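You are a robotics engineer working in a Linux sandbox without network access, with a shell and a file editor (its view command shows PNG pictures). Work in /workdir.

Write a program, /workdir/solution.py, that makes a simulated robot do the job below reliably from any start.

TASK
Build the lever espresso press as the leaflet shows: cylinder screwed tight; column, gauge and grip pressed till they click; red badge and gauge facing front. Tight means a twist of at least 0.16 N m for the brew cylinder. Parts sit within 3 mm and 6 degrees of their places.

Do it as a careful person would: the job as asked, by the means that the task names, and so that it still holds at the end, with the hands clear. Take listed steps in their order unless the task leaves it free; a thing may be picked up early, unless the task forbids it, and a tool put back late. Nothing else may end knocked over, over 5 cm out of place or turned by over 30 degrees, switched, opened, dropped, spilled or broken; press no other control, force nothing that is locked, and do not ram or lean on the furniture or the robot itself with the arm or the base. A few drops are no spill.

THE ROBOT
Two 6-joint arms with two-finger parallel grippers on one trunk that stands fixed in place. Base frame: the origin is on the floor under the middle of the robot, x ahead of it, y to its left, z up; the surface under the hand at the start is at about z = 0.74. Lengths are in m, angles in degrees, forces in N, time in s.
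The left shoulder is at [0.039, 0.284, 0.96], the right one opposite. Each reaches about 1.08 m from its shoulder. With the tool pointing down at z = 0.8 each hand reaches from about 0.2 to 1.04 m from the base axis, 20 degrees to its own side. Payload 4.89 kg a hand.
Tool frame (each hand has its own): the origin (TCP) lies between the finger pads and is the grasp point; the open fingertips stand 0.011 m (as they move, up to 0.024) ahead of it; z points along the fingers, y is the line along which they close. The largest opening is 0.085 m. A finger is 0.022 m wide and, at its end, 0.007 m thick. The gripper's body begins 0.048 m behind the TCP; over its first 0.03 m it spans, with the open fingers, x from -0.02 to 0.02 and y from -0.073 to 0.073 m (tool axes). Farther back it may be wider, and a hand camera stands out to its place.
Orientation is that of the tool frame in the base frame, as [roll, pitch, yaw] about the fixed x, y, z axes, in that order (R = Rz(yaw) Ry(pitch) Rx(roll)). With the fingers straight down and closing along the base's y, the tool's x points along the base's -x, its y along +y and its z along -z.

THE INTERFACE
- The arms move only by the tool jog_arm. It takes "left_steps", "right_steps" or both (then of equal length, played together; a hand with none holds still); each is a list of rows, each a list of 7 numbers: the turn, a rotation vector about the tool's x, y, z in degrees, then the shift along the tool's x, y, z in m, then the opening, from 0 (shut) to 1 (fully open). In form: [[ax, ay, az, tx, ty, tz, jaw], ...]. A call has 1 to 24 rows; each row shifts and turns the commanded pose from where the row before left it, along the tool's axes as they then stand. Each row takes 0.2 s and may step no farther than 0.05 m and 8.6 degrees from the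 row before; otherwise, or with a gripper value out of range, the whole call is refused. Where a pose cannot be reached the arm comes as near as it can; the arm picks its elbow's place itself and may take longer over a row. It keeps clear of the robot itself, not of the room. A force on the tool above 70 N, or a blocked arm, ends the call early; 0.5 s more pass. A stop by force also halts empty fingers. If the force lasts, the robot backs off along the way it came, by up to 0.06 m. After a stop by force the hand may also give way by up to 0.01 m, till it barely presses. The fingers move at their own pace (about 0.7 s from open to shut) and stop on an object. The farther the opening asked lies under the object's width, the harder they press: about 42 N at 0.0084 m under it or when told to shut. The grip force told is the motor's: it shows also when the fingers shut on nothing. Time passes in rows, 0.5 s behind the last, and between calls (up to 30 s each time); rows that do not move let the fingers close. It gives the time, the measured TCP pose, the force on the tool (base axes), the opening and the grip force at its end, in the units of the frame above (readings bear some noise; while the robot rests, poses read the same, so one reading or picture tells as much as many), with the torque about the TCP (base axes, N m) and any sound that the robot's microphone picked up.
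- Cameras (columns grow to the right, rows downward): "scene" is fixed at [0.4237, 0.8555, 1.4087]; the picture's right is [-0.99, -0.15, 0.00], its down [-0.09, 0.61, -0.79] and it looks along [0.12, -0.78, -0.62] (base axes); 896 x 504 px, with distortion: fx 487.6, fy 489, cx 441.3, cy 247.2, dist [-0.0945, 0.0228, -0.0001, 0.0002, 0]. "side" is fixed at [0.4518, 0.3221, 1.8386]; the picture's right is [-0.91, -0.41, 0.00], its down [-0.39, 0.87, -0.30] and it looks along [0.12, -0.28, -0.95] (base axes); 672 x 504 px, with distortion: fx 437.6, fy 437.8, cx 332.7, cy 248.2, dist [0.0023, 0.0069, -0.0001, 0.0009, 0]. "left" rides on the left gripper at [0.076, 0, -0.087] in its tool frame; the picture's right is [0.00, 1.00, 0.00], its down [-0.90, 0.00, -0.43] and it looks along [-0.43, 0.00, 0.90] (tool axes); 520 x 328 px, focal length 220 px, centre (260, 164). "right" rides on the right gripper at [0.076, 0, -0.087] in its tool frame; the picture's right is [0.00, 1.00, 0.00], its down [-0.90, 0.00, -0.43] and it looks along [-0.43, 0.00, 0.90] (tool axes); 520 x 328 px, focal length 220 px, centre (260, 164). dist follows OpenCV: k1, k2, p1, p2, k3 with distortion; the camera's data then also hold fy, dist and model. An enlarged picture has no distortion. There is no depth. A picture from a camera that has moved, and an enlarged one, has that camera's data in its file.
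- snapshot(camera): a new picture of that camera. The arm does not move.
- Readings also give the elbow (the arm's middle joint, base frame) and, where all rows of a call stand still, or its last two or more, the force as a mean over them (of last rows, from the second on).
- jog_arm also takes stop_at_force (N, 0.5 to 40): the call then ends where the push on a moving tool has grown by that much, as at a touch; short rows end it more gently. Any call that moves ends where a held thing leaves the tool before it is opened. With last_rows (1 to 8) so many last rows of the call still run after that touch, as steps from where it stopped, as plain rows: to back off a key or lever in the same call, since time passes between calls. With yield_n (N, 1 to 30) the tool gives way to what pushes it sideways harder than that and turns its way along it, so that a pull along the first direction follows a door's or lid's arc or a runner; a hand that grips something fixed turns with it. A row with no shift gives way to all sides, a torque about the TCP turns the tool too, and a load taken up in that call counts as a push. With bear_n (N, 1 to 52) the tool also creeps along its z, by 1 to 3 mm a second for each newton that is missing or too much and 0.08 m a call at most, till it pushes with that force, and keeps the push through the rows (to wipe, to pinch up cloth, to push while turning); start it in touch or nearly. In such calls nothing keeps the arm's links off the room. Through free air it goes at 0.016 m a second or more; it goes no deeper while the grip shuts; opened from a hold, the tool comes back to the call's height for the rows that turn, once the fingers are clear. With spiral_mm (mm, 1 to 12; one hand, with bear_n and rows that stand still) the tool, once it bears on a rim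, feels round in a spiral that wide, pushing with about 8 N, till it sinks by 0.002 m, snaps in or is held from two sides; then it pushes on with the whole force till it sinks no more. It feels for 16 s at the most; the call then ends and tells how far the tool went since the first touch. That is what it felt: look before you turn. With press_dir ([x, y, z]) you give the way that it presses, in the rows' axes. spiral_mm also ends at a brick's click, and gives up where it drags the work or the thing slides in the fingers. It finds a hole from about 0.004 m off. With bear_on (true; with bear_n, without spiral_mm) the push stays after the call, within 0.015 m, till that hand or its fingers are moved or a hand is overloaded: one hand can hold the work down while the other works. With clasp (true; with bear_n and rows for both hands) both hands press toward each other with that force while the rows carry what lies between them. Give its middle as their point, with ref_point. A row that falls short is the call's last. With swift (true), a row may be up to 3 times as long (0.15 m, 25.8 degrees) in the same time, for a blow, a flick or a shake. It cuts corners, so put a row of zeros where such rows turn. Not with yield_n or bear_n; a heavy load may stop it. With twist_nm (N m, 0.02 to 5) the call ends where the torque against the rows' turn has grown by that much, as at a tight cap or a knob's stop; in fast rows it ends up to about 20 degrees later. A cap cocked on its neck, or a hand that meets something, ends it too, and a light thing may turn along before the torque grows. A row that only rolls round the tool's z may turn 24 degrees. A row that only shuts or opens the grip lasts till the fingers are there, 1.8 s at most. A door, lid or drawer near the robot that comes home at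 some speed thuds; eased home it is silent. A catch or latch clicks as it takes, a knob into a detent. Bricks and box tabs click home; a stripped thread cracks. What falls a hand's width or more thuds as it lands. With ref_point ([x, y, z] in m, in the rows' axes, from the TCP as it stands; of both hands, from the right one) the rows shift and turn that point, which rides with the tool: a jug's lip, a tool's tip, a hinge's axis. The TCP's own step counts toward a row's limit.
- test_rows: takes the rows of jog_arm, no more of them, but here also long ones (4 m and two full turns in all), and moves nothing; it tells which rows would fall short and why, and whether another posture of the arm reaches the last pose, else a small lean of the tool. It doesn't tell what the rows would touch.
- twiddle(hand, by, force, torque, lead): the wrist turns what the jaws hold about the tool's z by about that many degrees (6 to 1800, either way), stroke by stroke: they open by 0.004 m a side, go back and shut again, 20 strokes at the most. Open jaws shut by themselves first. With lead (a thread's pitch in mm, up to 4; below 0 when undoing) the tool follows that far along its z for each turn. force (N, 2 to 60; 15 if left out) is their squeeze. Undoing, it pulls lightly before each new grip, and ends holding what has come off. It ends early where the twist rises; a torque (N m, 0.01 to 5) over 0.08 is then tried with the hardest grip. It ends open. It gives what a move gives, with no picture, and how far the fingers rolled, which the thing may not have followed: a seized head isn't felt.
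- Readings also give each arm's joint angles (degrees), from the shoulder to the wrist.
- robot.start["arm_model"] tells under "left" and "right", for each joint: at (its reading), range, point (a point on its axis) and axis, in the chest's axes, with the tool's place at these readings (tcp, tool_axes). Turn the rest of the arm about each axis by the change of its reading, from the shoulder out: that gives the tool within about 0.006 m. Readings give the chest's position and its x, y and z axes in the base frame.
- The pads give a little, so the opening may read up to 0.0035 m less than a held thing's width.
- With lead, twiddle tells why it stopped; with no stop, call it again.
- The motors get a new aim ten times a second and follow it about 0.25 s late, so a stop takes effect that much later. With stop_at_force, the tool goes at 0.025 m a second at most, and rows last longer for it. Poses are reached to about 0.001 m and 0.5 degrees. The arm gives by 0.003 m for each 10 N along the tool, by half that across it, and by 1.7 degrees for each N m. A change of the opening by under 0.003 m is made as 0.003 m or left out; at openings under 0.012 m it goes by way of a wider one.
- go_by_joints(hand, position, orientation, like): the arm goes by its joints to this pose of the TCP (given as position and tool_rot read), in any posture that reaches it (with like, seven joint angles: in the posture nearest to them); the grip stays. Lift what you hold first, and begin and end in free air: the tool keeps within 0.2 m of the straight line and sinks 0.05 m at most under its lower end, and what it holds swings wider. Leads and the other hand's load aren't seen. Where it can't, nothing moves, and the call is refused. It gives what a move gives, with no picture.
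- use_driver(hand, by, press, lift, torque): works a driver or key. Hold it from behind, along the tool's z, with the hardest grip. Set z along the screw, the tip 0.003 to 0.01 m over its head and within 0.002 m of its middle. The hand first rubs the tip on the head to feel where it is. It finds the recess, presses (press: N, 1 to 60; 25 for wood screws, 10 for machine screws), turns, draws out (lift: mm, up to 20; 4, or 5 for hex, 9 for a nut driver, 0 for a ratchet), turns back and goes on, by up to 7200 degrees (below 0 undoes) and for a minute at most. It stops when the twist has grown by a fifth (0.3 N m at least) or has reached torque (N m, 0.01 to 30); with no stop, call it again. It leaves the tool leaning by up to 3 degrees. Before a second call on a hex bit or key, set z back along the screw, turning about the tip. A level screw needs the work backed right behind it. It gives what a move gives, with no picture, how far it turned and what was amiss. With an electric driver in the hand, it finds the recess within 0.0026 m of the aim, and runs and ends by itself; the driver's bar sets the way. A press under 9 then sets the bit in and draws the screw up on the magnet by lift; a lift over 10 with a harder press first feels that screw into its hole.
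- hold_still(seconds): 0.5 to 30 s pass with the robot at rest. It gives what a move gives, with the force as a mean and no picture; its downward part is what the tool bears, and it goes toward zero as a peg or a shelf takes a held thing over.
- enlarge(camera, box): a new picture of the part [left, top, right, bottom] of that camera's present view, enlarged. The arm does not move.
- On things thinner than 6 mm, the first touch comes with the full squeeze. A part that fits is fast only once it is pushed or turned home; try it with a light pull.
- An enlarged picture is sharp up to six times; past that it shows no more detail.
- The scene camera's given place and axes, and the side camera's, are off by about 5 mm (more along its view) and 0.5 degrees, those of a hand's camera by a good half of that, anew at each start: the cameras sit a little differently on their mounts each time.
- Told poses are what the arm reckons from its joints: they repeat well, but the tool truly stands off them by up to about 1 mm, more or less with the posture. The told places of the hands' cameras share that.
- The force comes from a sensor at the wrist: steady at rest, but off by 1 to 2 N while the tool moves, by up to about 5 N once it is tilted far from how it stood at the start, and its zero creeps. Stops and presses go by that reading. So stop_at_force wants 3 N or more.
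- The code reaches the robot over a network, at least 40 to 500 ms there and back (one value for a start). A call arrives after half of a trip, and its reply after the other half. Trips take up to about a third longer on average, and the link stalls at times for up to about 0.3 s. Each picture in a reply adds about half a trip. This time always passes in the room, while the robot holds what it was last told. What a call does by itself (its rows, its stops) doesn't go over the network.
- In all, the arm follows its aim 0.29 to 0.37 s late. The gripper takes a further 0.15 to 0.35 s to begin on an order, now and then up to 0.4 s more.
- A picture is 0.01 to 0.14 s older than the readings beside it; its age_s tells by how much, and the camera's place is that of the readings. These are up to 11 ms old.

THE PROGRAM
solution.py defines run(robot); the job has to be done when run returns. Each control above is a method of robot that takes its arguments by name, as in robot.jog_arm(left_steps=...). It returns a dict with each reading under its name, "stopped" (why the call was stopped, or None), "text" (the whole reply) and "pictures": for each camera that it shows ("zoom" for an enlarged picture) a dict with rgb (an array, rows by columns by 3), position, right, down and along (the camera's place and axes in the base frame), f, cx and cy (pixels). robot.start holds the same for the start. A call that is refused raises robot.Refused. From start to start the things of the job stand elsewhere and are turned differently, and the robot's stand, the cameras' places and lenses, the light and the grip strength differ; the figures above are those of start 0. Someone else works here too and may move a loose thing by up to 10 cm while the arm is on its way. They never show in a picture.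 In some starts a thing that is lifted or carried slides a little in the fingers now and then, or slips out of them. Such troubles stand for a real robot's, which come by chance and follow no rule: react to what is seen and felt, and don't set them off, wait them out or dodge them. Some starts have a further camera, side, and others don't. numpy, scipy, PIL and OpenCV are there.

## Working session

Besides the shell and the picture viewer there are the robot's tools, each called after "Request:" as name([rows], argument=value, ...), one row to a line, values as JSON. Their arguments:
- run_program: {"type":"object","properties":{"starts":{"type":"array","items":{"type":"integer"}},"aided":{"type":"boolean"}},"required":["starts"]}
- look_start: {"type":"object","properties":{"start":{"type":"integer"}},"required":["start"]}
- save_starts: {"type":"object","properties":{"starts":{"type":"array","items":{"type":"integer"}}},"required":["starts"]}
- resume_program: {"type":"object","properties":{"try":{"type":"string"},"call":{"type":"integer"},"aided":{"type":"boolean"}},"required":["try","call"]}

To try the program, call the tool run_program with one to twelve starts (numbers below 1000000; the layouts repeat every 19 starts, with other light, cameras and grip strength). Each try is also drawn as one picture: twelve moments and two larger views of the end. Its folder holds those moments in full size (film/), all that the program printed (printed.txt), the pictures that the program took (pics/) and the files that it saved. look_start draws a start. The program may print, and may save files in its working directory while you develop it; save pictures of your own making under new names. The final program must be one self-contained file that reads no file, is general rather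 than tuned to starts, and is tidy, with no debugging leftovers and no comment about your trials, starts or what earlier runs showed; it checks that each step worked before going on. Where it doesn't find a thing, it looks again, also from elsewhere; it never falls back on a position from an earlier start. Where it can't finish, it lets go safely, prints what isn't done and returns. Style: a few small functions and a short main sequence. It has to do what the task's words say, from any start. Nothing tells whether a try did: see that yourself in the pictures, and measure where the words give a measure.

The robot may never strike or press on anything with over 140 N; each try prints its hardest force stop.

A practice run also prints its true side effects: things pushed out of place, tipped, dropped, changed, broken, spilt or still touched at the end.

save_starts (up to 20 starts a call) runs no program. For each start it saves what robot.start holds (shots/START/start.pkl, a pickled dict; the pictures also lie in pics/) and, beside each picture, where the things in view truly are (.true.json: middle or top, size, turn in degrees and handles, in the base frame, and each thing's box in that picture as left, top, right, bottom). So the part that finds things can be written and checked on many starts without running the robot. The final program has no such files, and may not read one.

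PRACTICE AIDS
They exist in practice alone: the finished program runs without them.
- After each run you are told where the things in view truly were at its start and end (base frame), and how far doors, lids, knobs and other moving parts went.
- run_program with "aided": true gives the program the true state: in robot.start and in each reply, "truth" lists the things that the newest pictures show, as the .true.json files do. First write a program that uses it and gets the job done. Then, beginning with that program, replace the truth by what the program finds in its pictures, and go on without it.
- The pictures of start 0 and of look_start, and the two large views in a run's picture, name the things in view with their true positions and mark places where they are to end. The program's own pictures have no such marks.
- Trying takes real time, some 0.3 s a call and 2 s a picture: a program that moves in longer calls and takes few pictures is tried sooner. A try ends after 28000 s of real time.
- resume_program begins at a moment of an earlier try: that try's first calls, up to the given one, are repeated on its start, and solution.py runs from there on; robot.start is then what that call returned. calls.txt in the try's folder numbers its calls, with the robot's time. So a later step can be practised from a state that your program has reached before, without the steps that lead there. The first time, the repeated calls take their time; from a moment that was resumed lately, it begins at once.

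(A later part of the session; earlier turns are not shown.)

```bash
cd /workdir && cat src/e_search.py src/f_plan.py
```

```text
# ---------------------------------------------------------------- searching the table

def likeness(tints, colour):
    """From 0 to 1: how well these tints suit a colour, and how much better than the background."""
    def near(name):
        mean, spread = np.split(np.float32(COLOURS[name]), 2)
        return np.exp(-0.5 * (((tints - mean) / spread) ** 2).sum(-1))
    return near(colour) / (near(colour) + 0.03 + 0.5 * sum(map(near, {'wood', 'board', 'floor'} - {colour})))


class Layers:
    """The views laid over each other in level planes: an edge or colour stays sharp at its true height."""

    def __init__(self, views, where, low=(0.15, -0.76), high=(1.15, 0.66), cell=3 * MM):
        self.low, self.cell, self.size = np.array(low), cell, np.rint(np.subtract(high, low) / cell).astype(int)
        self.levels, self.tints, self.edges, self.maps = TABLE + np.arange(0, 0.081, 2.6 * cell), [], [], {}
        self.open = np.ones(self.size, bool)
        images = [cv2.GaussianBlur(np.dstack([view.image, view.tints]), (0, 0), view.f * cell) for view in views]
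        for z in self.levels:
            total = sum(self.lay(view, image, z) for view, image in zip(views, images))
            mean = (total[..., :5] / np.maximum(total[..., 5:], 1)).astype(np.float32)
            self.tints.append(mean[..., :3])
            self.edges.append(cv2.GaussianBlur(mean[..., 3:], (0, 0), 0.7))
            self.open &= total[..., 5] + (z > TABLE) > 0
        for name, T in where.items():
            self.erase(name, T)

    def lay(self, view, image, z):
        """Per cell: tint, edge direction (as a doubled angle) and 1, all where the view covers it."""
        cells = np.dstack([*(np.indices(self.size) * self.cell + self.low[:, None, None]), np.full(self.size, z)])
        uv = view.pixels(apply(inv(view.camera), cells)).astype(np.float32)
        flat = np.dstack([cv2.remap(part.copy(), uv, None, cv2.INTER_LINEAR) for part in np.split(image, 2, 2)])
        dx, dy = np.gradient(flat[..., :3], axis=(0, 1))
        xx, yy, xy = (dx * dx).sum(2), (dy * dy).sum(2), (dx * dy).sum(2)
        scale = xx + yy + 0.45 ** 2
        values = np.dstack([flat[..., 3:], (yy - xx) / scale, -2 * xy / scale, np.ones_like(xx)])
        return values * cv2.remap(view.unblocked, uv, None, cv2.INTER_NEAREST)[..., None]

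    def map(self, level, kind):
        """How well each cell of a level suits a colour, or an edge in one of twelve directions."""
        if (level, kind) not in self.maps:
            if kind in COLOURS:
                values = likeness(self.tints[level], kind)
            else:
                values = self.edges[level] @ np.float32([np.cos(kind * np.pi / 6), np.sin(kind * np.pi / 6)])
            self.maps[level, kind] = values * self.open
        return self.maps[level, kind]

    def scores(self, points, kinds, weights):
        """For each cell: how well these samples suit when they are shifted there."""
        total, (n, m) = np.zeros(self.size, np.float32), self.size
        levels = np.abs(points[:, 2:] - self.levels).argmin(1)
        for (i, j), level, kind, weight in zip(np.rint(points[:, :2] / self.cell).astype(int), levels, kinds, weights):
            if abs(i) < n and abs(j) < m:
                part = total[max(-i, 0):n - max(i, 0), max(-j, 0):m - max(j, 0)]
                cv2.scaleAdd(self.map(level, kind)[max(i, 0):n + min(i, 0), max(j, 0):m + min(j, 0)], weight, part, part)
        return total

    def guesses(self, name, T, yaws):
        """The best place, and its score, of a thing that rests like T, for each of these turns."""
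        shape, eye = SHAPES[name], pose(Z * (TABLE + 0.5)) @ DOWN @ T
        tris = apply(eye, shape.tris)
        edges = spread_out(shape.edges(eye, tris), 56 + int(150 * shape.radius), shape.weights)
        skin = np.flatnonzero(in_sight(apply(eye, shape.skin), tris) & (shape.normals @ T[2, :3] > 0.3))[:20]
        weights = [1 / len(edges)] * len(edges) + [0.5 / len(skin)] * len(skin)
        for yaw in yaws:
            P = turn(Z, yaw) @ T
            kinds = edge_kinds(shape.tangents[edges] @ P[:3, :3].T)
            points = apply(P, np.vstack([shape.points[edges], shape.skin[skin]]))
            scores = self.scores(points, [*kinds, *shape.colours[skin]], weights)
            yield scores.max(), pose(self.peak(scores)) @ P

    def peak(self, scores):
        return np.append(self.low + np.array(np.unravel_index(scores.argmax(), scores.shape)) * self.cell, 0)

    def outline(self, points):
        """The cells that these points span, and those next to them."""
        cells = ((points[:, :2] - self.low) / self.cell)[:, ::-1].astype(np.int32)
        mask = cv2.fillConvexPoly(np.zeros(self.size, np.uint8), cv2.convexHull(cells), 1)
        return cv2.dilate(mask, np.ones((3, 3))) > 0

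    def restrict(self, cells):
        self.open, self.maps = self.open & cells, {}

    def erase(self, name, T):
        """Takes a known thing out of the search, or for the table all that lies beyond it."""
        if name == 'table':
            self.restrict(self.outline(apply(T, np.array([*product((-0.6, 0.6), (-0.42, 0.4), [0])]))))
        elif name not in ('foot', *BOARDS):
            self.restrict(~self.outline(apply(T, (SHAPES | BULK)[name].hull)))


def edge_kinds(along):
    """The nearest of twelve directions."""
    return np.rint(np.arctan2(along[..., 1], along[..., 0]) * 12 / np.pi).astype(int) % 12


def spread_out(indices, count, weights):
    total = np.cumsum(weights[indices])
    return indices[np.searchsorted(total, (np.arange(count) + 0.5) / count * total[-1])]


def resting(name, up, height=TABLE):
    """The pose of a thing that has its middle over the origin and this axis up, and touches that height."""
    T = inv(frame((0, 0, 0), X + Y if abs(up[2]) > 0.5 else Z, up)) @ pose(-SHAPES[name].middle)
    return pose(Z * (height - apply(T, SHAPES[name].points)[:, 2].min())) @ T


def candidates(layers, name):
    """A few likely poses of a loose part for each way that it may rest, no two alike."""
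    shape, kept = SHAPES[name], []
    for up in RESTS[name]:
        upright = name in ROUND and abs(up[2]) == 1
        span = 180 if name in TWOFOLD and abs(up[2]) == 1 else 360
        yaws = [0] if upright else np.arange(0, span, min(12, 0.3 / shape.radius))
        found = [*layers.guesses(name, resting(name, up, TABLE if name == 'foot' else BOARD - 0.003), yaws)]
        for lean in (0.25, 0.5) if upright else ():
            found += layers.guesses(name, resting(name, up + lean * X), range(0, 360, 45))
        wanted = len(kept) + (2 if kept else 4)
        for _, T in sorted(found, key=lambda guess: -guess[0]):
            if len(kept) < wanted and all(max(np.divide(offset(name, T, P), (0.005, 18))) > 1 for P in kept):
                kept.append(T)
    return kept


def look_alikes(name, T):
    """The poses in which a part has nearly the same outline."""
    point, axis, step = {'gauge': (Z * 38 * MM, Y, 20), 'column': (0 * Z, Z, 90)}.get(name, (SHAPES[name].middle, X, 180))
    return [T @ twist(np.r_[np.radians(a) * axis, 0, 0, 0], point) for a in range(0, 360, step)]


def symmetries(name, count=24):
    n = count if name in ROUND else 2 if name in TWOFOLD else 1
    return [turn(Z, 360 * k / n) for k in range(n)]


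def offset(name, A, B):
    """Distance and angle between two poses of a part, not counting turns that leave it the same."""
    distance = norm(apply(A, SHAPES[name].middle) - apply(B, SHAPES[name].middle))
    return distance, angle(A[:3, 2], B[:3, 2]) if name in ROUND else min(gap(A @ S, B)[1] for S in symmetries(name))


def colour_match(views, where, name):
    """How well the colours of a thing show in the views; each colour counts alike."""
    shape, scores = SHAPES[name], {}
    for view in views:
        points = apply(inv(view.camera) @ where[name], shape.skin)
        uv = view.pixels(points)
        seen = view.inside(uv) & in_sight(points, view.triangles(where))
        for colour in set(shape.colours[seen]):
            u, v = np.rint(uv[seen & (shape.colours == colour)]).astype(int).T
            scores.setdefault(colour, []).extend(likeness(view.tints[v, u], colour))
    return np.mean([np.mean(s) for s in scores.values() if len(s) > 5] or [0])


def best_fit(views, where, name, starts):
    """Fits a thing from each of these poses and keeps the best. Returns how well its edges and colours suit."""
    results = []
    for T in starts:
        middle = apply(T, SHAPES[name].middle)
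        showing = [view for view in views if view.inside(view.pixels(apply(inv(view.camera), middle)), 15)]
        showing = sorted(showing, key=lambda view: norm(view.camera[:3, 3] - middle) / view.f)[:4]
        nearby = {other: P for other, P in where.items() if gap(P, T)[0] < 0.25} | {name: T}
        if showing:
            (share,), (amount,) = fit(showing, nearby, [[name]], (10, 5, 2.5, 1.2), FLAT if name == 'foot' else LOOSE)
            colours = colour_match(showing, nearby, name)
            usual = (0.09 if RESTS[name][0][2] else 0.04) * nearby[name][2, :3] @ RESTS[name][0]
            results.append((share + 0.4 * colours + 0.5 * np.log(amount + 1) + usual, nearby[name], share, colours))
    _, where[name], share, colours = max(results, key=lambda result: result[0], default=(0, starts[0], 0, 0))
    global DEBUG; DEBUG = results
    return share, colours


def identify(views, where, name, starts):
    """The best fit from these poses, tried again in the ways that look alike."""
    best_fit(views, where, name, starts)
    return best_fit(views, where, name, look_alikes(name, where[name])[:1 if name == 'foot' else None])


def find_outline(layers, corners, wood, yaws):
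    """The pose of an outline (mm) on the table's level that has bare wood inside (wood = 1) or outside (-1)."""
    guesses = []
    for P in (turn(Z, yaw) @ pose(Z * TABLE) for yaw in yaws):
        points, kinds, weights = [], [], []
        ends = apply(P, np.pad(corners, ((0, 0), (0, 1))) * MM)
        for a, b in zip(ends, ends[1:]):
            inward = np.cross(Z, unit(b - a)) * 0.012
            for point in np.linspace(a, b, int(norm(b - a) / 0.015)):
                points += [point, point + inward, point - inward]
                kinds += [edge_kinds(b - a), 'wood', 'wood']
                weights += [1, wood, -wood]
        scores = layers.scores(np.array(points), kinds, weights)
        guesses.append((scores.max(), pose(layers.peak(scores)) @ P))
    return max(guesses, key=lambda guess: guess[0])[1]


def find_furniture(views, where):
    """Finds the table, the two boards, the leaflet and the foot."""
    layers, boards = Layers(views, {}), []
    where['table'] = find_outline(layers, [(-600, 0), (-600, -400), (600, -400), (600, 0)], 1, [-90])
    layers.erase('table', where['table'])
    whole = layers.open.copy()
    for name in BOARDS:
        boards.append(max(layers.guesses(name, pose(Z * TABLE), range(-111, -68, 3)), key=lambda guess: guess[0])[1])
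        layers.restrict(~layers.outline(apply(boards[-1], SHAPES[name].hull)))
    where['leaflet'] = find_outline(layers, [(-210, 45), (-210, 0), (210, 0), (210, 45)], -1, range(-126, -53, 3))
    layers.open = whole
    layers.erase('leaflet', where['leaflet'])
    best_fit(views, where, 'foot', candidates(layers, 'foot'))
    where.update(zip(BOARDS, sorted(boards, key=lambda T: -T[1, 3])))


def find_parts(views, where, names):
    """Finds these loose parts, each in the room that the ones before it leave."""
    before = {name: [where.pop(name)] for name in names if name in where}
    layers = Layers(views, where)
    for name in names:
        whole, best = layers.open, before.get(name, [])
        for _ in range(4):
            starts = candidates(layers, name)
            share, best = identify(views, where, name, best + starts)[0], [where[name]]
            if share > 0.6:
                break
            for T in starts:
                layers.erase(name, T)
        layers.open = whole
        layers.restrict(~layers.outline(apply(where[name], SHAPES[name].hull)) | (share < 0.45))


def find_near(views, where, name):
    """Finds a part in close views of the place where it is thought to be."""
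    old = where.pop(name)
    middle, reach = apply(old, SHAPES[name].middle)[:2], SHAPES[name].radius + 0.035
    layers = Layers(views, {}, middle - reach, middle + reach, 1.7 * MM)
    return identify(views, where, name, [old, *candidates(layers, name)])


# ---------------------------------------------------------------- how each part is held and where it goes

# The part that it sits on, its pose there and the way that it goes in (its own axes); then, in mm before its place:
# where it meets the rim, where it counts as slid in, and where the fingers have to let go of it.
Seat = namedtuple('Seat', 'on pose way depth short drop', defaults=(2, 0))
SEATS = {
    'pan': Seat('foot', shift(0, -17.5, 18), -Z, 5),
    'grate': Seat('pan', shift(0, 0, 11), -Z, 5, 3.2, 2),
    'beaker': Seat('grate', shift(0, 0, 9), -Z, 0),
    'column': Seat('foot', shift(0, 57.5, 18), -Z, 32, 5),
    'arm': Seat('column', shift(0, -75, 94), -Z, 116),
    'basket': Seat('arm', shift(0, 0, -8), -Z, 22, 7, 5),
    'plate': Seat('basket', shift(0, 0, 26), -Z, 5, 3.2, 2),
    'cylinder': Seat('arm', shift(0, 0, 14.5), -Z, 12, 6),
    'sleeve': Seat('cylinder', shift(0, 0, 17), -Z, 39),
    'piston': Seat('cylinder', shift(0, 0, 13.3), -Z, 42.5, 4),
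    'gauge': Seat('arm', shift(56, 0, 12), -Z, 8, 4),
    'lever': Seat('column', shift(z=197.6) @ turn(X, 91.5) @ shift(z=-9.5), -Y, 22),
    'pin': Seat('column', shift(30.5, 0, 197.8) @ turn(Y, -90), Z, 28),
    'grip': Seat('lever', shift(0, 0, 119.5), -Z, 39, 7),
}
ORDER = ['foot', *SEATS]
# A point between the pads (mm), the closing axis, the width there, how far the fingertips reach past the point,
# the turns of the fingers about the closing axis away from the part's -z (degrees), and a cost.
AROUND, SLIGHT, SIDEWAYS = range(-180, 180, 15), (0, -15, 15), range(0, 91, 15)
FLATWISE = [side * a for side in (-1, 1) for a in range(60, 121, 15)]
HOLDS = {
    'foot': [((0, 57.5, 36), Y, 42.4, 13, SLIGHT, 0), ((0, 57.5, 36), X, 46.4, 13, SLIGHT, 0.5)],
    'pan': [((0, y, 11), X, 56, 4, SLIGHT, abs(y) / 40) for y in (0, -15, 15)] + [((0, 0, 11), Y, 80, 4, SLIGHT, 2)],
    'grate': [((0, y, 7), X, 56, past, SLIGHT, abs(y) / 40 + 3.5 - past) for y in (0, -19, 19, -28, 28) for past in (3.5, 2)]
             + [((x, 0, 7), Y, 79.7, 3, SLIGHT, 2) for x in (0, -15, 15)],
    'beaker': [((0, 0, 37), X, 51.5, 11, SIDEWAYS, 0)],
    'column': [((0, 0, 115), axis, width, 10, AROUND, 0) for axis, width in ((X, 30), (Y, 26))]
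              + [((0, 0, z), X, 30, 10, range(-120, 121, 15), abs(z - 100) / 100) for z in (60, 140, 172)]
              + [((0, 0, 172), Y, 26, 10, range(-45, 46, 15), 0.7)],
    'arm': [((0, 75 + 8 * s, 26), X, 42.3, 7, (-30 * s, -45 * s, -60 * s), 0) for s in (-1, 1)]
           + [((0, 75, 26), X, 42.3, 7, SLIGHT, 1)]
           + [((0, 0, 12), np.array([0.755, s * 0.656, 0]), 65, 9, SLIGHT, 8) for s in (-1, 1)],
    'basket': [((0, 0, 27), X, 49.4, 3.5, (0, 15), 0), ((0, 0, 25), X, 49.4, 6, SIDEWAYS[2:], 0)],
    'plate': [((0, 0, 7), X, 47.2, past, (0, 15, 30), 3.5 - past) for past in (3.5, 2)],
    'cylinder': [((0, 0, 42), X, 51.2, 12, SIDEWAYS, 0)],
    'sleeve': [((0, 0, 18), X, 59, 10, SIDEWAYS, 0)],
    'piston': [((0, 0, 54), X, 14.8, 9, SIDEWAYS, 0), ((0, 0, 30), X, 14.8, 7, range(60, 121, 15), 0)],
    'gauge': [((0, 0, 38), turn(Y, a)[:3, 0], 40.2, past, FLATWISE, abs(a) / 60 + (6 - past) / 8)
              for a in (0, -20, 20, -40, 40) for past in (6, -2)] + [((0, 0, 40), Y, 18, 10, range(-30, 31, 15), 0)],
    'lever': [((0, 0, z), X, 11.6, 5, (-90, -105, -75), abs(z - 58) / 100) for z in (58, 108)],
    'pin': [((0, 0, 3.5), X, 17.7, past, (90,), 3.5 - past) for past in (3.5, 2)],
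    'grip': [((0, 0, 40), X, 25.8, 7, (90, 75, 105), 0)],
}
SPREAD = 10  # mm by which the fingers open wider than a part


class Hold:
    """The tool's pose in a part's frame, and the opening (mm)."""

    def __init__(self, T, width, cost=0):
        self.pose, self.width, self.cost = T, width, cost


@lru_cache(None)
def holds(name):
    """The holds at which only the pads touch a part."""
    found = []
    for point, closing, width, past, turns, cost in HOLDS[name]:
        for degrees, sign in product(turns, (1, -1)):
            z, hand = apply(turn(closing, degrees), unit(closing * closing[2] - Z)), gripper(round(width + 4))
            G = frame((point + z * (past - fingertip(width))) * MM, sign * closing, z)
            if distances(apply(inv(G), SHAPES[name].hull), hand.frames, hand.sizes).min() > 1.2 * MM:
                found.append(Hold(G, width, cost))
    return found


def seat_of(where, name):
    return where[SEATS[name].on] @ SEATS[name].pose


def short_of(seat, name, distance):
    """A part's pose this far (mm) before its seat."""
    return seat @ shift(*-SEATS[name].way * distance)


def strain(side, tool):
    """The cost of a posture: upright, near and with the wrist unwound is best."""
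    wrist, corners, ok = solve_arm(side, tool)
    lean, stretch = angle(tool[:3, 2], -Z), norm(corners[-1] - corners[0])
    return (lean / 50) ** 2 + (wrist[3] / 5) ** 2 + 5 * max(stretch - 0.7, 0) if ok and lean < 80 else np.inf


class Site:
    """A place where one hand takes a part from or puts it into; tells the best way for each hold."""

    def __init__(self, hand, name, T, seated=False):
        self.side, self.name, self.T, self.seated = hand.side, name, T, seated
        things = {other: P for other, P in hand.where.items() if other != name}
        self.blocks = blocks_of(things)
        floors = self.blocks[1][:, :2].min(1) > 0.12
        self.loose = (self.blocks[0] - floors[:, None, None] * (shift(z=4) - np.eye(4)), self.blocks[1])
        self.ways, self.best = lru_cache(None)(self.ways), lru_cache(None)(self.best)

    def ways(self, hold):
        """The tool's poses that have the part here in this hold, with their costs, the cheapest first."""
        tools = [self.T @ S @ hold.pose for S in symmetries(self.name)]
        return sorted(((strain(self.side, T) + hold.cost / 2, T) for T in tools), key=lambda way: way[0])

    def crowding(self, tool, width):
        stations = [(tool @ shift(z=-back), min(width + SPREAD, 85)) for back in (0, 15, 40)]
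        if self.seated:
            stations.append((short_of(self.T, self.name, SEATS[self.name].depth + 20) @ inv(self.T) @ tool, width))
        if clearance(self.side, tool, width, self.blocks) < 0.3 * MM:
            return np.inf
        room = min(clearance(self.side, T, jaw, self.loose) for T, jaw in stations) / MM
        return max(6 - room, 0) ** 2 * (0.02 if self.seated else 0.08) if room > 0.3 else np.inf

    def best(self, hold):
        """The cost and the tool's pose of the best way that is free."""
        return cheapest(self.ways(hold), lambda tool: self.crowding(tool, hold.width))


def meeting(giver, name, a, b):
    """The cost, and the tools' poses, of passing a part from hold a of this hand to hold b of the other."""
    own = gripper(round(a.width + SPREAD))
    blocks, hull = (a.pose @ own.frames, own.sizes), gripper(round(b.width + SPREAD)).hull
    room, grasp = max(((least_distance(apply(S @ b.pose, hull), blocks), S @ b.pose) for S in symmetries(name, 4)),
                      key=lambda option: option[0])
    if room < 2.5 * MM:
        return np.inf, None
    wrists = [apply(G, -0.24 * Z) for G in (a.pose, grasp)]
    across, middle = unit(wrists[0] - wrists[1]) * giver.side, (a.pose + grasp)[:3, 3] / 2
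    up = sum(wrists) / 2 - middle
    pair, front = inv(frame(middle, across, up - across * (up @ across))), giver.where['table'][0, 3] - 0.4
    options = []
    for x, y, z, yaw, pitch in product((0, 0.1), (0.2, 0.05, -0.1), (0.85, 0.93, 1.03), (0, -30, 30), (0, -30)):
        T = pose((max(front + 0.1, 0.45) + x, y, z)) @ turn(Z, yaw) @ turn(Y, pitch) @ pair
        options.append((strain(giver.side, T @ a.pose) + strain(-giver.side, T @ grasp) + 3 * (z - 0.85), T))
    things = blocks_of({other: P for other, P in giver.where.items() if other != name})
    load = [apply(inv(a.pose), SHAPES[name].hull)]

    def hindrance(T):
        free = (clearance(giver.side, T @ a.pose, a.width, things, load) > 0.03
                and clearance(-giver.side, T @ grasp, b.width, things) > 0.03
                and all(clearance(-giver.side, T @ grasp @ shift(z=-back), b.width,
                                  arm_blocks(giver.side, T @ a.pose, a.width)) > 2 * MM for back in (0, 45)))
        return 0 if free else np.inf
    cost, T = cheapest(options, hindrance)
    return cost / 4 + 0.02 * max(10 - room / MM, 0) ** 2, None if T is None else (T @ a.pose, T @ grasp)


# One hand's share in moving a part: its hold, and the tool's poses where it takes the part and where it leaves it.
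Leg = namedtuple('Leg', 'hand hold start end')


def plan(hands, name, start, goal, seated):
    """The legs of the easiest way to move a part: by one hand, else passed from hand to hand. None if there is none.

    Without a start, the part is in a hand already.
    """
    target, passes = {hand: Site(hand, name, goal, seated) for hand in hands}, {}
    if start is None:
        firsts = {(hand, Hold(inv(hand.grasp), hand.width)): (0, None) for hand in hands if hand.held}
    else:
        source = {hand: Site(hand, name, start) for hand in hands}
        firsts = {(hand, a): source[hand].best(a) for hand, a in product(hands, holds(name))}
    options = []
    for (giver, a), (cost, _) in firsts.items():
        lasts = [(giver, a), *product([giver.other], holds(name))] if cost < np.inf else []
        options += [(cost + target[taker].ways(b)[0][0] + 4 * (taker is not giver), (giver, a, taker, b))
                    for taker, b in lasts]

    def surcharge(option):
        giver, a, taker, b = option
        cost = target[taker].best(b)[0] - target[taker].ways(b)[0][0]
        if cost < np.inf and giver is not taker:
            extra, passes[option] = meeting(giver, name, a, b)
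            cost += extra
        return cost
    option = cheapest(options, surcharge)[1]
    if not option:
        return None
    giver, a, taker, b = option
    first, last = firsts[giver, a][1], target[taker].best(b)[1]
    if giver is taker:
        return [Leg(giver, a, first, last)]
    return [Leg(giver, a, first, passes[option][0]), Leg(taker, b, passes[option][1], last)]


def drop_off(where, name):
    """Where the fingers are to let go of a part."""
    return short_of(seat_of(where, name), name, SEATS[name].drop) if name in SEATS else foot_place(where)


def foot_place(where):
    """A free place between the boards where the foot's front faces the robot."""
    front, y = where['table'][0, 3] - 0.4, np.mean([where[board][1, 3] for board in BOARDS])
    x = np.clip(0.55, front + 0.12, front + 0.25)
    blocks = blocks_of({name: T for name, T in where.items() if name not in ('foot', 'table')})
    options = [(np.hypot(dx, 2 * dy), pose((x + dx, y + dy, TABLE)) @ turn(Z, -90))
               for dx, dy in product(np.arange(front + 0.11 - x, 0.3, 0.015), np.arange(-0.06, 0.061, 0.015))]

    def crowding(T):
        room = least_distance(apply(T, SHAPES['foot'].hull), blocks)
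        return 5 * max(0.04 - room, 0) if room > 5 * MM else 10 - room
    return cheapest(options, crowding)[1]


def free_places(where, name):
    """Poses in which a part would lie flat on the table or a board, with room round it; the handiest first."""
    shape, middle = SHAPES[name], middle_of(where, name)
    edges = np.vstack([apply(T, SHAPES[other].points) for other, T in where.items() if other in SHAPES and other != name])
    spots = apply(where['table'], np.mgrid[-0.45:0.45:0.02, -0.4 + shape.radius + 0.04:0.1:0.02, :1].reshape(3, -1).T)
    room = KDTree(edges[:, :2]).query(spots[:, :2])[0] - shape.radius
    costs = (norm(spots - middle, axis=1) + np.abs(spots[:, 0] - 0.55) + 2 * np.maximum(np.abs(spots[:, 1]) - 0.25, 0)
             + 10 * np.maximum(0.05 - room, 0) + 99 * (room < 0.008) + 99 * (np.abs(spots[:, 1] - where['foot'][1, 3]) < 0.11))
    up = max(RESTS[name], key=lambda axis: where[name][2, :3] @ axis)
    for _ in range(3):
        spot = spots[costs.argmin()]
        costs += 99 * (norm(spots - spot, axis=1) < 0.12)
        on_board = any((np.abs(apply(inv(where[board]), spot)[:2]) < (0.13, 0.14)).all() for board in BOARDS)
        for yaw in [0] if name in ROUND and abs(up[2]) == 1 else range(0, 360, 45):
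            yield pose(spot * (1, 1, 0)) @ turn(Z, yaw) @ resting(name, up, BOARD if on_board else TABLE)


def lying_on(where, name):
    """The loose parts that would be lifted along with this one."""
    raised = np.vstack([apply(shift(z=h) @ where[name], SHAPES[name].hull) for h in (8, 16, 24)])
    return [other for other in ORDER[ORDER.index(name) + 1:]
            if distances(raised, where[other] @ SHAPES[other].frames, SHAPES[other].sizes).min() < -3 * MM]
```

```bash
cd /workdir && cat src/g_act.py dev/m1.py dev/dbg.py dev/mk.sh dev/lib.py dev/plan.py dev/why.py
```

```text
# ---------------------------------------------------------------- looking round

def survey(hands):
    """Pictures of the whole table from above."""
    views = []
    for hand in hands[::-1]:
        hand.go(hand.home)
    for hand, lanes in zip(hands, ((0.42, 0.15), (-0.35, -0.1))):
        stops = [(x, y, ahead) for y, order in zip(lanes, (1, -1))
                 for x, ahead in ((0.3, 0.1), (0.5, 0.1), (0.7, 0.1), (0.7, 0.3))[::order]]
        for x, y, ahead in stops:
            eye = np.array([x, y, 1.18])
            hand.slide(aim(eye, eye + (ahead, 0, -0.44)), still=2)
            views.append(View(hand.robot.enlarge(camera=hand.name, box=[87, 20, 433, 238])['pictures']['zoom'], hand))
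        hand.go(hand.home)
        pixels = np.vstack([view.rgb.reshape(-1, 3)[::50] for view in views if view.hand is hand])
        hand.table_colour = np.median(np.log(pixels + 4.0), 0)
    return views


def calibrate(hands, views):
    """Learns how the cameras truly sit on the hands, by looking at the foot with the wrists turned in three ways."""
    where, close = hands[0].where, []
    for hand in hands:
        for up, distance, count in ((Y, 0.22, 1), (X, 0.36, 2), (-Y, 0.22, 1)):
            close += look(hand, middle_of(where, 'foot'), 0.11, count, distance, ups=(up,))
        hand.go(hand.home)
    fit(views + close, where, [[name] for name in ('foot', *BOARDS)], (16, 10, 6, 3, 2, 1), FLAT, (0.6, 4), True)


def middle_of(where, name):
    return apply(where[name], SHAPES[name].middle)


def foot_spot(where):
    """A free place between the boards where the foot's front faces the robot."""
    front, y = where['table'][0, 3] - 0.4, np.mean([where[board][1, 3] for board in BOARDS])
    x = np.clip(0.55, front + 0.12, front + 0.25)
    blocks = blocks_of({name: T for name, T in where.items() if name not in ('foot', 'table')})
    options = [(np.hypot(dx, 2 * dy), pose((x + dx, y + dy, TABLE)) @ turn(Z, -90))
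               for dx, dy in product(np.arange(front + 0.11 - x, 0.3, 0.015), np.arange(-0.06, 0.061, 0.015))]

    def crowding(T):
        room = least_distance(apply(T, SHAPES['foot'].hull), blocks)
        return 5 * max(0.04 - room, 0) if room > 5 * MM else np.inf
    return cheapest(options, crowding)[1]


# ---------------------------------------------------------------- handling

def refit(views, where, name, reaches=(5, 3, 1.5, 0.8)):
    return fit(views, where, [[name]], reaches, FLAT if name == 'foot' else LOOSE)[0][0]


def close_in(hand, name, hold, tool, helpers=()):
    """Comes up to a part, looks at it once more and takes hold of it."""
    where = hand.where
    hand.set_jaw(hold.width + SPREAD)
    hand.go(tool @ shift(z=-40), still=2)
    before, views = where[name], [shoot(h, tool[:3, 3], 0.045) for h in (hand, *helpers)]
    share = fit(views, where, [[name]], (4, 2, 1), (1, 1, 1, 1.5, 1.5, 1.5))[0][0]
    LOG(f'pre-grasp {share:.2f}', views, [name], before)
    if share < 0.4:
        where[name] = before
        raise Trouble(f'the {name} is not where it was')
    tool = where[name] @ inv(before) @ tool
    hand.slide(tool @ shift(z=-12), step=0.015, still=1)
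    if hand.slide(tool, step=0.006, stop_at_force=6, still=1)['stopped']:
        LOG(f'touched {gap(hand.tool, tool)}')
    hand.settle(tool, 0.6 * MM)
    hand.set_jaw(0)
    LOG(f'width {hand.width:.1f} of {hold.width} force {hand.force}')
    if not -4.5 < hand.width - hold.width < 2:
        raise Trouble(f'the fingers missed the {name}')
    hand.held, hand.grasp = name, inv(tool) @ where[name]


def let_go(hand):
    hand.held = None
    hand.set_jaw(hand.width + SPREAD + 2)
    hand.slide(hand.tool @ shift(z=-40), step=0.015)


def fetch(legs, name):
    """Picks a part up, and passes it on where the plan says so. Returns the hand that has it."""
    hand, hold, start, end = legs[0]
    hand.other.go(hand.other.home)
    close_in(hand, name, hold, start)
    hand.slide(shift(z=30) @ hand.tool, step=0.01)
    for leg in legs[1:]:
        hand.go(end)
        close_in(leg.hand, name, leg.hold, leg.start, [hand])
        let_go(hand)
        hand.go(hand.home)
        hand = leg.hand
    return hand


def nearest_seat(where, name):
    """The seat of a part, turned about its own axis as the part is, as far as that makes no difference."""
    seat, T = seat_of(where, name), where[name]
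    if name in ROUND:
        return frame(seat[:3, 3], T[:3, 1], seat[:3, 2])
    return min((seat @ S for S in symmetries(name)), key=lambda P: gap(P, T)[1])


def built_before(name):
    names = ['foot', *SEATS]
    return names[:names.index(name)]


def mouth(where, name):
    """The point where a part meets its seat."""
    seat = SEATS[name]
    lead = {'arm': (0, 60, 0), 'lever': (0, -9, 25), 'pin': (0, 0, 44)}.get(name, (0, 0, 0))
    return apply(short_of(seat_of(where, name), name, seat.depth), np.array(lead) * MM)


def fit_both(views, where, name, reaches):
    """Fits a part and what has been built before it, which can only slide on the table."""
    doubts = [(3, 3, 3, 3, 3, 3), (0.01, 0.01, 0.3, 0.5, 0.5, 0.02)]
    return fit(views, where, [[name], built_before(name)], reaches, doubts, (0.15, 0.5))[0]


def line_up(hand, name, end):
    """Brings the held part just before its seat, by what both cameras show of the two."""
    where, seat, watcher = hand.where, SEATS[name], hand.other
    final = end @ hand.grasp
    hand.go(short_of(final, name, seat.depth + 20 - seat.drop) @ inv(hand.grasp), still=2)
    hand.bound_for = [end, end @ shift(z=-40)]
    look(watcher, mouth(where, name), 0.05, 1, 0.24, (70, 58))
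    hand.bound_for = []
    for reaches in ((6, 3, 1.5, 0.8), (2, 1, 0.6)):
        views = [shoot(hand, mouth(where, name), 0.06), shoot(watcher, mouth(where, name), 0.045)]
        before = where[name]
        share = fit_both(views, where, name, reaches)
        hand.grasp = inv(hand.tool) @ where[name]
        LOG(f'line up {share}', views, [name, *built_before(name)], before)
        goal = short_of(nearest_seat(where, name), name, seat.depth + 4) @ inv(hand.grasp)
        hand.slide(goal, step=0.01, still=2)
        hand.settle(goal)


def left_to_go(hand, name):
    """How far (mm) the held part still is from its seat."""
    return apply(inv(hand.where[name]), nearest_seat(hand.where, name)[:3, 3]) @ SEATS[name].way / MM


def insert(hand, name):
    """Slides the held part in, slowly at both ends; where it catches on the rim, feels for the hole."""
    seat = SEATS[name]
    way, end = seat_of(hand.where, name)[:3, :3] @ seat.way, seat.drop or -2
    for stop, step in ((max(seat.depth - 5, end), 1), (seat.short + 4, 4), (end, 1)):
        distance = left_to_go(hand, name) - stop
        if distance > 1:
            reply = hand.slide(pose(way * distance * MM) @ hand.tool, step * MM, stop_at_force=3 + step / 2, still=1)
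            LOG(f'advance left {left_to_go(hand, name):.1f} {hand.force}', text=reply)
            if reply['stopped'] and left_to_go(hand, name) > seat.short:
                reply = hand.jog([], still=4, bear_n=5, spiral_mm=3, press_dir=(way @ hand.tool[:3, :3]).tolist())
                LOG(f'spiral left {left_to_go(hand, name):.1f} {hand.force}', text=reply)
            elif reply['stopped']:
                return
            if reply['stopped'] and left_to_go(hand, name) > max(stop + 3, seat.short):
                break
    if left_to_go(hand, name) > seat.short:
        raise Trouble(f'the {name} did not go in')


def check(hand, name):
    where = hand.where
    where[name] = nearest_seat(where, name)
    before, centre = where[name], middle_of(where, name)
    hand.jog([], still=1)
    views = [shoot(h, centre, SHAPES[name].radius + 0.02) for h in (hand, hand.other)]
    share = fit_both(views, where, name, (5, 3, 1.5, 0.8))
    LOG(f'check {share}', views, [name, *built_before(name)], nearest_seat(where, name))
    distance, degrees = offset(name, where[name], seat_of(where, name))
    if share[0] < 0.4 or distance > 2.5 * MM or degrees > 4:
        raise Trouble(f'the {name} does not sit right')
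    if name == 'column':
        where[name] = seat_of(where, name)


def inspect(hands, name, wide=False):
    """Looks for a part close to where it is thought to be, or wide round there. Tells whether it showed."""
    where = hands[0].where
    before, centre = where[name], middle_of(where, name)
    hand = min(hands, key=lambda h: abs(centre[1] - 0.3 * h.side))
    hand.other.go(hand.other.home)
    if wide:
        views = look(hand, centre, 0.17, 3, 0.38, (20, 30))
        find_parts(views, where, [name])
        return LOG('wide', views, [name], before)
    views = look(hand, centre, SHAPES[name].radius + 0.012, 3 if name in ('pin', 'grip') else 2)
    share, colours = find_near(views, where, name)
    LOG(f'inspect {share:.2f} {colours:.2f}', views, [name], before)
    if share < 0.5:
        where[name] = before
    return share >= 0.5


def locate(hands, name):
    if not inspect(hands, name):
        inspect(hands, name, wide=True)
        if not inspect(hands, name):
            raise Trouble(f'the {name} was not found')


def move_foot(hands):
    where, goal = hands[0].where, foot_spot(hands[0].where)
    legs = plan(hands, 'foot', goal)
    hand = fetch(legs, 'foot')
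    hand.go(shift(z=15) @ legs[-1].end)
    hand.slide(shift(z=-3) @ legs[-1].end, step=0.005, stop_at_force=12)
    let_go(hand)
    where['foot'] = goal
    views = look(hand, middle_of(where, 'foot'), 0.11)
    LOG(f'foot {refit(views, where, "foot"):.2f}', views, ['foot'], goal)


def bring(hands, name):
    where = hands[0].where
    locate(hands, name)
    legs = plan(hands, name, short_of(seat_of(where, name), name, SEATS[name].drop))
    LOG('plan ' + ' '.join(f'{l.hand.name}({angle(l.start[:3,2],-Z):.0f},{angle(l.end[:3,2],-Z):.0f})' for l in legs))
    hand = fetch(legs, name)
    line_up(hand, name, legs[-1].end)
    return hand


def clicked(reply):
    return any(sound in reply['text'].partition('heard:')[2] for sound in ('snap', 'click'))


def bear_down(hand, way):
    """Presses along `way` (base frame), harder and harder, till it clicks."""
    for force in (15, 28, 40, 50):
        reply = hand.jog([], still=4, bear_n=force, press_dir=(way @ hand.tool[:3, :3]).tolist())
        LOG(f'bear {force} z {hand.tool[2, 3] / MM:.1f} force {hand.force}', text=reply)
        if clicked(reply):
            return True
    return False


def tool_for(hand, poses):
    """The easiest of these poses that a hand with shut fingers can take."""
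    blocks = hand.obstacles()
    return cheapest([(strain(hand.side, T), T) for T in poses],
                    lambda T: 0 if clearance(hand.side, T, 0, blocks) > 1.5 * MM else np.inf)[1]


def press_column(hand):
    top = hand.where['column'] @ shift(z=210 + 4 + fingertip(0))
    tool = tool_for(hand, [top @ turn(Z, a) @ DOWN for a in (0, 180)])
    hand.go(shift(z=15) @ tool)
    hand.set_jaw(0)
    hand.slide(tool, still=1)
    hand.settle(tool, 0.7 * MM)
    hand.slide(shift(z=-8) @ tool, step=0.004, stop_at_force=4)
    bear_down(hand, -Z)
    hand.slide(shift(z=35) @ hand.tool, step=0.015)


def stroke(hand, degrees, step, torque):
    """Takes the cylinder anew and turns it clockwise. Tells whether the twist rose to that torque."""
    start = nearest_seat(hand.where, 'cylinder') @ shift(z=31 + fingertip(51))
    across = hand.where['arm'][:3, 0]
    start = frame(start[:3, 3], across * np.sign(hand.tool[:3, 1] @ across), -start[:3, 2]) @ turn(Z, -degrees / 2)
    hand.held = None
    hand.set_jaw(62)
    hand.slide(start, still=1)
    hand.settle(start, 0.6 * MM)
    hand.set_jaw(0)
    m0 = hand.moment
    reply = hand.jog([hand.tool @ turn(Z, a) for a in np.arange(step, degrees + 0.1, step)], bear_n=4, twist_nm=torque)
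    LOG(f'stroke {gap(start, hand.tool)[1]:.0f} z {hand.tool[2, 3] / MM:.1f} force {hand.force} moment {m0} {hand.moment}', text=reply)
    return 'torque' in (reply['stopped'] or '')


def screw(hand):
    if not (any(stroke(hand, 90, 5, 0.1) for _ in range(14)) and any(stroke(hand, 36, 1.5, 0.25) for _ in range(4))):
        raise Trouble('the cylinder did not come tight')


def squeeze_grip(hand):
    """Presses the grip on while the other hand backs the column with its shut fingers."""
    where, other = hand.where, hand.other
    back = where['column'] @ shift(0, 12.8 + 11 + 4, 190 + fingertip(0))
    tool = tool_for(other, [back @ turn(Z, a) @ DOWN for a in (90, -90)])
    way = -where['lever'][:3, 2]
    other.set_jaw(0)
    other.go(pose(way * 15 * MM) @ tool)
    other.slide(tool, still=1)
    other.slide(pose(-way * 6 * MM) @ tool, step=MM, stop_at_force=2)
    zero = hand.force
    for _ in range(24):
        reply = hand.robot.jog_arm(**{h.name + '_steps': h.rows([pose(way * s * MM) @ h.tool], 1)
                                      for h, s in ((hand, 1), (other, -1))})
        hand.read(reply), other.read(reply)
        LOG(f'squeeze left {left_to_go(hand, "grip"):.1f} {hand.force} {other.force}', text=reply)
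        if clicked(reply) or (zero - hand.force) @ way > 52:
            break
    reply = hand.robot.jog_arm(**{h.name + '_steps': h.rows([pose(h.force @ way * way * 0.15 * MM) @ h.tool], 1)
                                  for h in (hand, other)})
    hand.read(reply), other.read(reply)
    LOG(f'relax {hand.force} {other.force}', text=reply)
    other.slide(pose(way * 20 * MM) @ other.tool, step=0.005)
def run(robot):
    robot=Spy(robot)
    if BLOB: where,L,R=restore(robot,BLOB)
    else: where,L,R=two_hands(robot)
    if 'column' in built_before(FROM or 'foot'): where['column']=seat_of(where,'column')
    hands=(L,R); order=['foot',*SEATS]
    try:
        if not BLOB:
            robot.tag='survey'; views=survey(hands); find_furniture(views,where)
            robot.tag='calib'; calibrate(hands,views); find_parts(views,where,list(RESTS)[1:])
            print('table',where['table'][:2,3])
            for n,t in robot.truth.items():
                d=norm(apply(where[n],(0,.096,0) if n=='leaflet' else SHAPES[n].middle)[:2]-t['centre'][:2])
                if d>.012:
                    print('WRONG',n,round(d*1000))
                    if n in RESTS: where[n]=from_truth(n,t)
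        for name in order[order.index(FROM or 'foot'):None]:
            save(hands,name); robot.tag=name
            if name=='foot': move_foot(hands); continue
            for k in range(3):
                try: hand=bring(hands,name); break
                except Trouble as t:
                    LOG(f'TROUBLE {t}')
                    if k==2 or 'stopped' in str(t): raise
                    for h in hands:
                        if h.width<2 or not h.held: h.held=None; h.set_jaw(max(h.width+10,60)); h.slide(shift(z=40)@h.tool)
            insert(hand,name)
            if name=='cylinder': screw(hand)
            if name=='gauge': bear_down(hand,-Z)
            if name=='grip': squeeze_grip(hand)
            let_go(hand)
            if name=='column': press_column(hand)
            check(hand,name)
    except Exception: traceback.print_exc()
    finally:
        pickle.dump(robot.scenes,open('scenes.pkl','wb'))
        if not BLOB: pickle.dump((robot.truth,[e for e in robot.log if e['tag'] in('survey','calib')]),open('data.pkl','wb'))


# ---- dev helpers
import pickle, time, os, traceback
np.set_printoptions(suppress=True,precision=2,linewidth=180)
TRUE={'foot':'press foot','pan':'drip pan','grate':'drip grate','beaker':'enamel beaker','column':'column','arm':'brew arm','basket':'press basket','plate':'shower plate','cylinder':'brew cylinder','sleeve':'heat sleeve','piston':'piston','gauge':'pressure gauge','lever':'lever','pin':'hinge pin','grip':'lever grip','frame board':'frame board','lever board':'lever board','leaflet':'press leaflet'}
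NAME={v:k for k,v in TRUE.items()}
def from_truth(n,t):
    R=turn(Z,t['yaw'])@turn(X,t['tilt'])
    return pose(np.array(t['centre'])-R[:3,:3]@SHAPES[n].middle,R[:3,:3])
class Spy:
    """records pictures + truth"""
    me=None
    def __init__(s,robot):
        s.robot=robot; s.start=robot.start; s.Refused=robot.Refused; s.truth={}; s.log=[]; s.state={}; s.tag=''; s.calls=0; s.scenes=[]; s.note(robot.start); Spy.me=s
    def note(s,r):
        for t in r.get('truth') or []:
            if t['name'] in NAME: s.truth[NAME[t['name']]]=t
        s.state.update({k:v for k,v in r.items() if k.startswith(('left_','right_','clock'))})
    def __getattr__(s,name):
        def call(**kw):
            s.calls+=1
            r=getattr(s.robot,name)(**kw); s.note(r)
            if name in('enlarge','snapshot'):
                s.log.append(dict(tag=s.tag,hand=kw['camera'],picture=list(r['pictures'].values())[0],state=dict(s.state),truth={NAME[t['name']]:t for t in r.get('truth') or [] if t['name'] in NAME}))
            else:
                said=[l for l in r['text'].split('\n') if not l.startswith(('left_','right_','clock','chest')) and 'joints allow' not in l]
                if any(w in l for l in said for w in('sound','click','thud','crack','heard')): print(f'   [{s.calls}] SOUND',said)
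            return r
        return call
def draw(view, where, names, scale=1, gamma=0.75):
    im = cv2.resize((255 * (view.rgb / 255.) ** gamma).astype(np.uint8), None, fx=scale, fy=scale, interpolation=cv2.INTER_CUBIC)
    if names:
        uv = (view.pixels(apply(inv(view.camera), visible_edges(view, where, names)[:, :3])) + 0.5) * scale - 0.5
        for u, v in uv:
            if abs(u) < 5000 and abs(v) < 5000: cv2.circle(im, (int(u * 16), int(v * 16)), 12, (255, 0, 255), -1, cv2.LINE_AA, 4)
    return im
def LOG(msg,views=(),names=(),before=None,text=None):
    s=Spy.me
    if s is None: return
    if views:
        where=views[0].hand.where; n=names[0]
        s.scenes.append(dict(tag=s.tag,msg=msg,call=s.calls,names=list(names),where=dict(where),truth=dict(s.truth),views=[dict(hand=v.hand.name,rgb=v.rgb,f=v.f,centre=v.centre,told=v.told,mount=v.hand.mount,grippers=[(g.width,T) for g,T in v.grippers],table_colour=v.hand.table_colour) for v in views]))
        if before is not None:
            D=inv(before)@where[n]
            msg+=f' moved {apply(D,SHAPES[n].middle)*1000-SHAPES[n].middle*1000} {Rotation.from_matrix(D[:3,:3]).as_rotvec(degrees=True)}'
        if n in s.truth and s.log and n in s.log[-1]['truth']: msg+=f' vs truth {np.round((apply(where[n],SHAPES[n].middle)-s.truth[n]["centre"])*1000,1)} tilt {s.truth[n]["tilt"]}'
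        cv2.imwrite(f'v{s.calls:04d}_{s.tag}_{msg.split()[0]}.jpg',np.hstack([draw(v,where,[m for m in names if m in where]) for v in views[:3]])[...,::-1])
    if text: msg+=' '+' | '.join(l.split('; the commanded')[0].replace('the force on the tool changed by as much as was asked','force') for l in text['text'].split('\n') if l and not l.startswith(('left_','right_','clock','chest')) and 'joints allow' not in l)[:200]
    print(f'[{s.calls}] {s.tag}: {msg}',flush=True)
def two_hands(robot):
    where={}
    L,R=Hand(robot,'left',where),Hand(robot,'right',where); L.other,R.other=R,L
    return where,L,R
def replay(log):
    class Rb: start=log[0]['state']
    where,L,R=two_hands(Rb); views=[]
    for e in log:
        L.read(e['state']); R.read(e['state'])
        v=View(e['picture'],L if e['hand']=='left' else R); v.tag=e['tag']; v.truth=e['truth']; views.append(v)
    return where,L,R,views
KEEP=('jaw','mount','held','grasp','table_colour','tool','width','force')
def save(hands,label):
    s=Spy.me; pickle.dump((s.calls,hands[0].where,[{k:getattr(h,k) for k in KEEP} for h in hands],s.state,s.truth),open(f'state_{label}.pkl','wb'))
def restore(robot,blob):
    import base64
    calls,w,hs,state,truth=pickle.loads(base64.b64decode(blob)); robot.calls=calls; robot.start=state; robot.state=dict(state); robot.truth=truth
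    where,L,R=two_hands(robot); where.update(w)
    for h,d in zip((L,R),hs): h.__dict__.update(d)
    return where,L,R
_g=gripper
@lru_cache(None)
def gripper(width):
    g=_g(width); g.width=width; return g
class Cam: pass
def scene_views(sc):
    out=[]; cams={}
    for d in sc['views']:
        c=cams.setdefault(d['hand'],Cam()); c.name=d['hand']; c.mount=d['mount']; c.table_colour=d['table_colour']; c.other=c; c.width=85; c.tool=np.eye(4)
        v=View(dict(rgb=d['rgb'],f=d['f'],cx=d['centre'][0]+.5,cy=d['centre'][1]+.5,position=d['told'][:3,3],down=d['told'][:3,1],along=d['told'][:3,2]),c)
        v.grippers=[(gripper(w),T) for w,T in d['grippers']]; out.append(v)
    return out
#!/bin/bash
# mk.sh script [run label]  -> solution.py (optionally with the state to resume from)
cd /workdir; cat src/*.py dev/dbg.py "$1" > solution.py
if [ -n "$2" ]; then python3 - "$2" "$3" <<'P'
import sys,base64,pickle
b=open(f'runs/{sys.argv[1]}/state_{sys.argv[2]}.pkl','rb').read()
open('solution.py','a').write(f"\nBLOB={base64.b64encode(b)!r}\nFROM={sys.argv[2]!r}\n"); print('resume',sys.argv[1],'call',pickle.loads(b)[0])
P
else echo -e "\nBLOB=FROM=None" >> solution.py; fi
import sys,glob,os
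sys.path.insert(0,'dev')
from mont import mont
exec(''.join(open(f).read() for f in sorted(glob.glob('src/*.py')))+open('dev/dbg.py').read())
np.set_printoptions(suppress=True,precision=2,linewidth=180)
def raw(run):
    truth,log=pickle.load(open(f'{run}/data.pkl','rb'))
    where,L,R,views=replay(log)
    for h in(L,R): h.table_colour=np.median(np.log(np.vstack([v.rgb.reshape(-1,3)[::50] for v in views if v.hand is h and v.tag=='survey'])+4.),0).astype(np.float32)
    return truth,where,L,R,views
def load(run):
    truth,where,L,R,views=raw(run)
    w,L.mount,R.mount=pickle.load(open('dev/gt.pkl','rb'))[run]; where.update(w)
    return truth,where,L,R,views
num=lambda r:int(r.split('start')[1])
RUNS=sorted([*glob.glob('runs/021_*'),*glob.glob('runs/022_*'),'runs/010_start1'],key=lambda r:num(r)%19)
def ortho(views,z=TABLE,low=(0.1,-0.85),high=(1.3,0.8),cell=0.003):
    size=np.rint(np.subtract(high,low)/cell).astype(int); acc=np.zeros((*size,4))
    cells=np.dstack([*(np.indices(size)*cell+np.array(low)[:,None,None]),np.full(size,z)])
    for v in views:
        uv=v.pixels(apply(inv(v.camera),cells)).astype(np.float32); m=v.inside(uv,5)[...,None]
        acc+=np.dstack([cv2.remap(v.rgb,uv,None,cv2.INTER_LINEAR),np.ones(size)])*m
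    return (acc[...,:3]/np.maximum(acc[...,3:],1)).astype(np.uint8)[::-1,::-1]
exec(open('dev/lib.py').read())
only=[int(a) for a in sys.argv[2:]]
say=lambda p:(''.join(f"{l.hand.name[0]}({angle(l.start[:3,2],-Z):.0f},{angle(l.end[:3,2],-Z):.0f})" for l in p) if p else 'NONE')
for run in RUNS[int(sys.argv[1])::2] if not only else [r for r in RUNS if num(r) in only]:
    truth,where,L,R,views=load(run); out=[]; del views
    for name in ORDER:
        t0=time.time(); goal=drop_off(where,name)
        if lying_on(where,name): out.append(f'{name} under {lying_on(where,name)}')
        p=plan((L,R),name,where[name],goal,name!='foot')
        if not p or len(p)>1 and name!='gauge' or angle(p[0].start[:3,2],-Z)>20 and name!='arm' or time.time()-t0>6: out.append(f"{name[:4]}:"+say(p)+(f"[{time.time()-t0:.0f}s]" if time.time()-t0>6 else ''))
        if not p:
            t0=time.time()
            for P in free_places(where,name):
                a=plan((L,R),name,where[name],P,False); b=a and plan((L,R),name,P,goal,True)
                if b: out.append(f'via{P[:2,3]} {say(a)} {say(b)} [{time.time()-t0:.0f}s]'); break
        where[name]=seat_of(where,name) if name!='foot' else goal
    print(num(run),*out,flush=True)
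exec(open('dev/lib.py').read())
def staged(k,name):
    run=[r for r in RUNS if num(r)==k][0]
    truth,where,L,R,views=load(run)
    for n in built_before(name): where[n]=seat_of(where,n) if n!='foot' else foot_spot(where)
    return truth,where,L,R,views
def blocker(hand,name,tool,w):
    q,c,ok=solve_arm(hand.side,tool)
    if not ok: return 'reach'
    out=[]
    for n,T in hand.where.items():
        if n==name: continue
        b=blocks_of({n:T}); 
        r=min(clearance(hand.side,tool,w,b),*[clearance(hand.side,tool@shift(z=-back),min(w+SPREAD,85),blocks_of({n:shift(z=-5)@T if n in('table',*BOARDS) else T})) for back in(0,15,40)])
        if r<.0003: out.append(f'{n}{r*1000:.1f}')
    return ','.join(out)
if __name__=='__main__':
  for a in sys.argv[1:]:
    k,name=a.split(':'); truth,where,L,R,views=staged(int(k),name)
    print(a,middle_of(where,name),'up',where[name][2,:3],'zaxis',where[name][:3,2])
    for hand in (L,R):
        S=Site(hand,name,where[name]); ok=[]; bad=[]
        for i,h in enumerate(holds(name)):
            c,T=S.best(i)
            d=f"{'XY'[int(abs(h.pose[1,1])>.8)]}{'+-'[int(h.pose[:2,1].sum()<0)]}{apply(h.pose,Z*.02)[2]*1000:.0f}/{np.degrees(np.arctan2(h.pose[:2,2].sum(),-h.pose[2,2])):.0f}"
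            if T is not None: ok.append(f'{d}:{c:.1f}')
            elif S.floor[i]<1.6: T=min(S.options[i],key=lambda o:o[0])[1]; bad.append(f'{d}:{blocker(hand,name,T,h.width)}')
        print(' ',hand.name,'OK',*ok[:12],'| BAD',*bad[:6])
```

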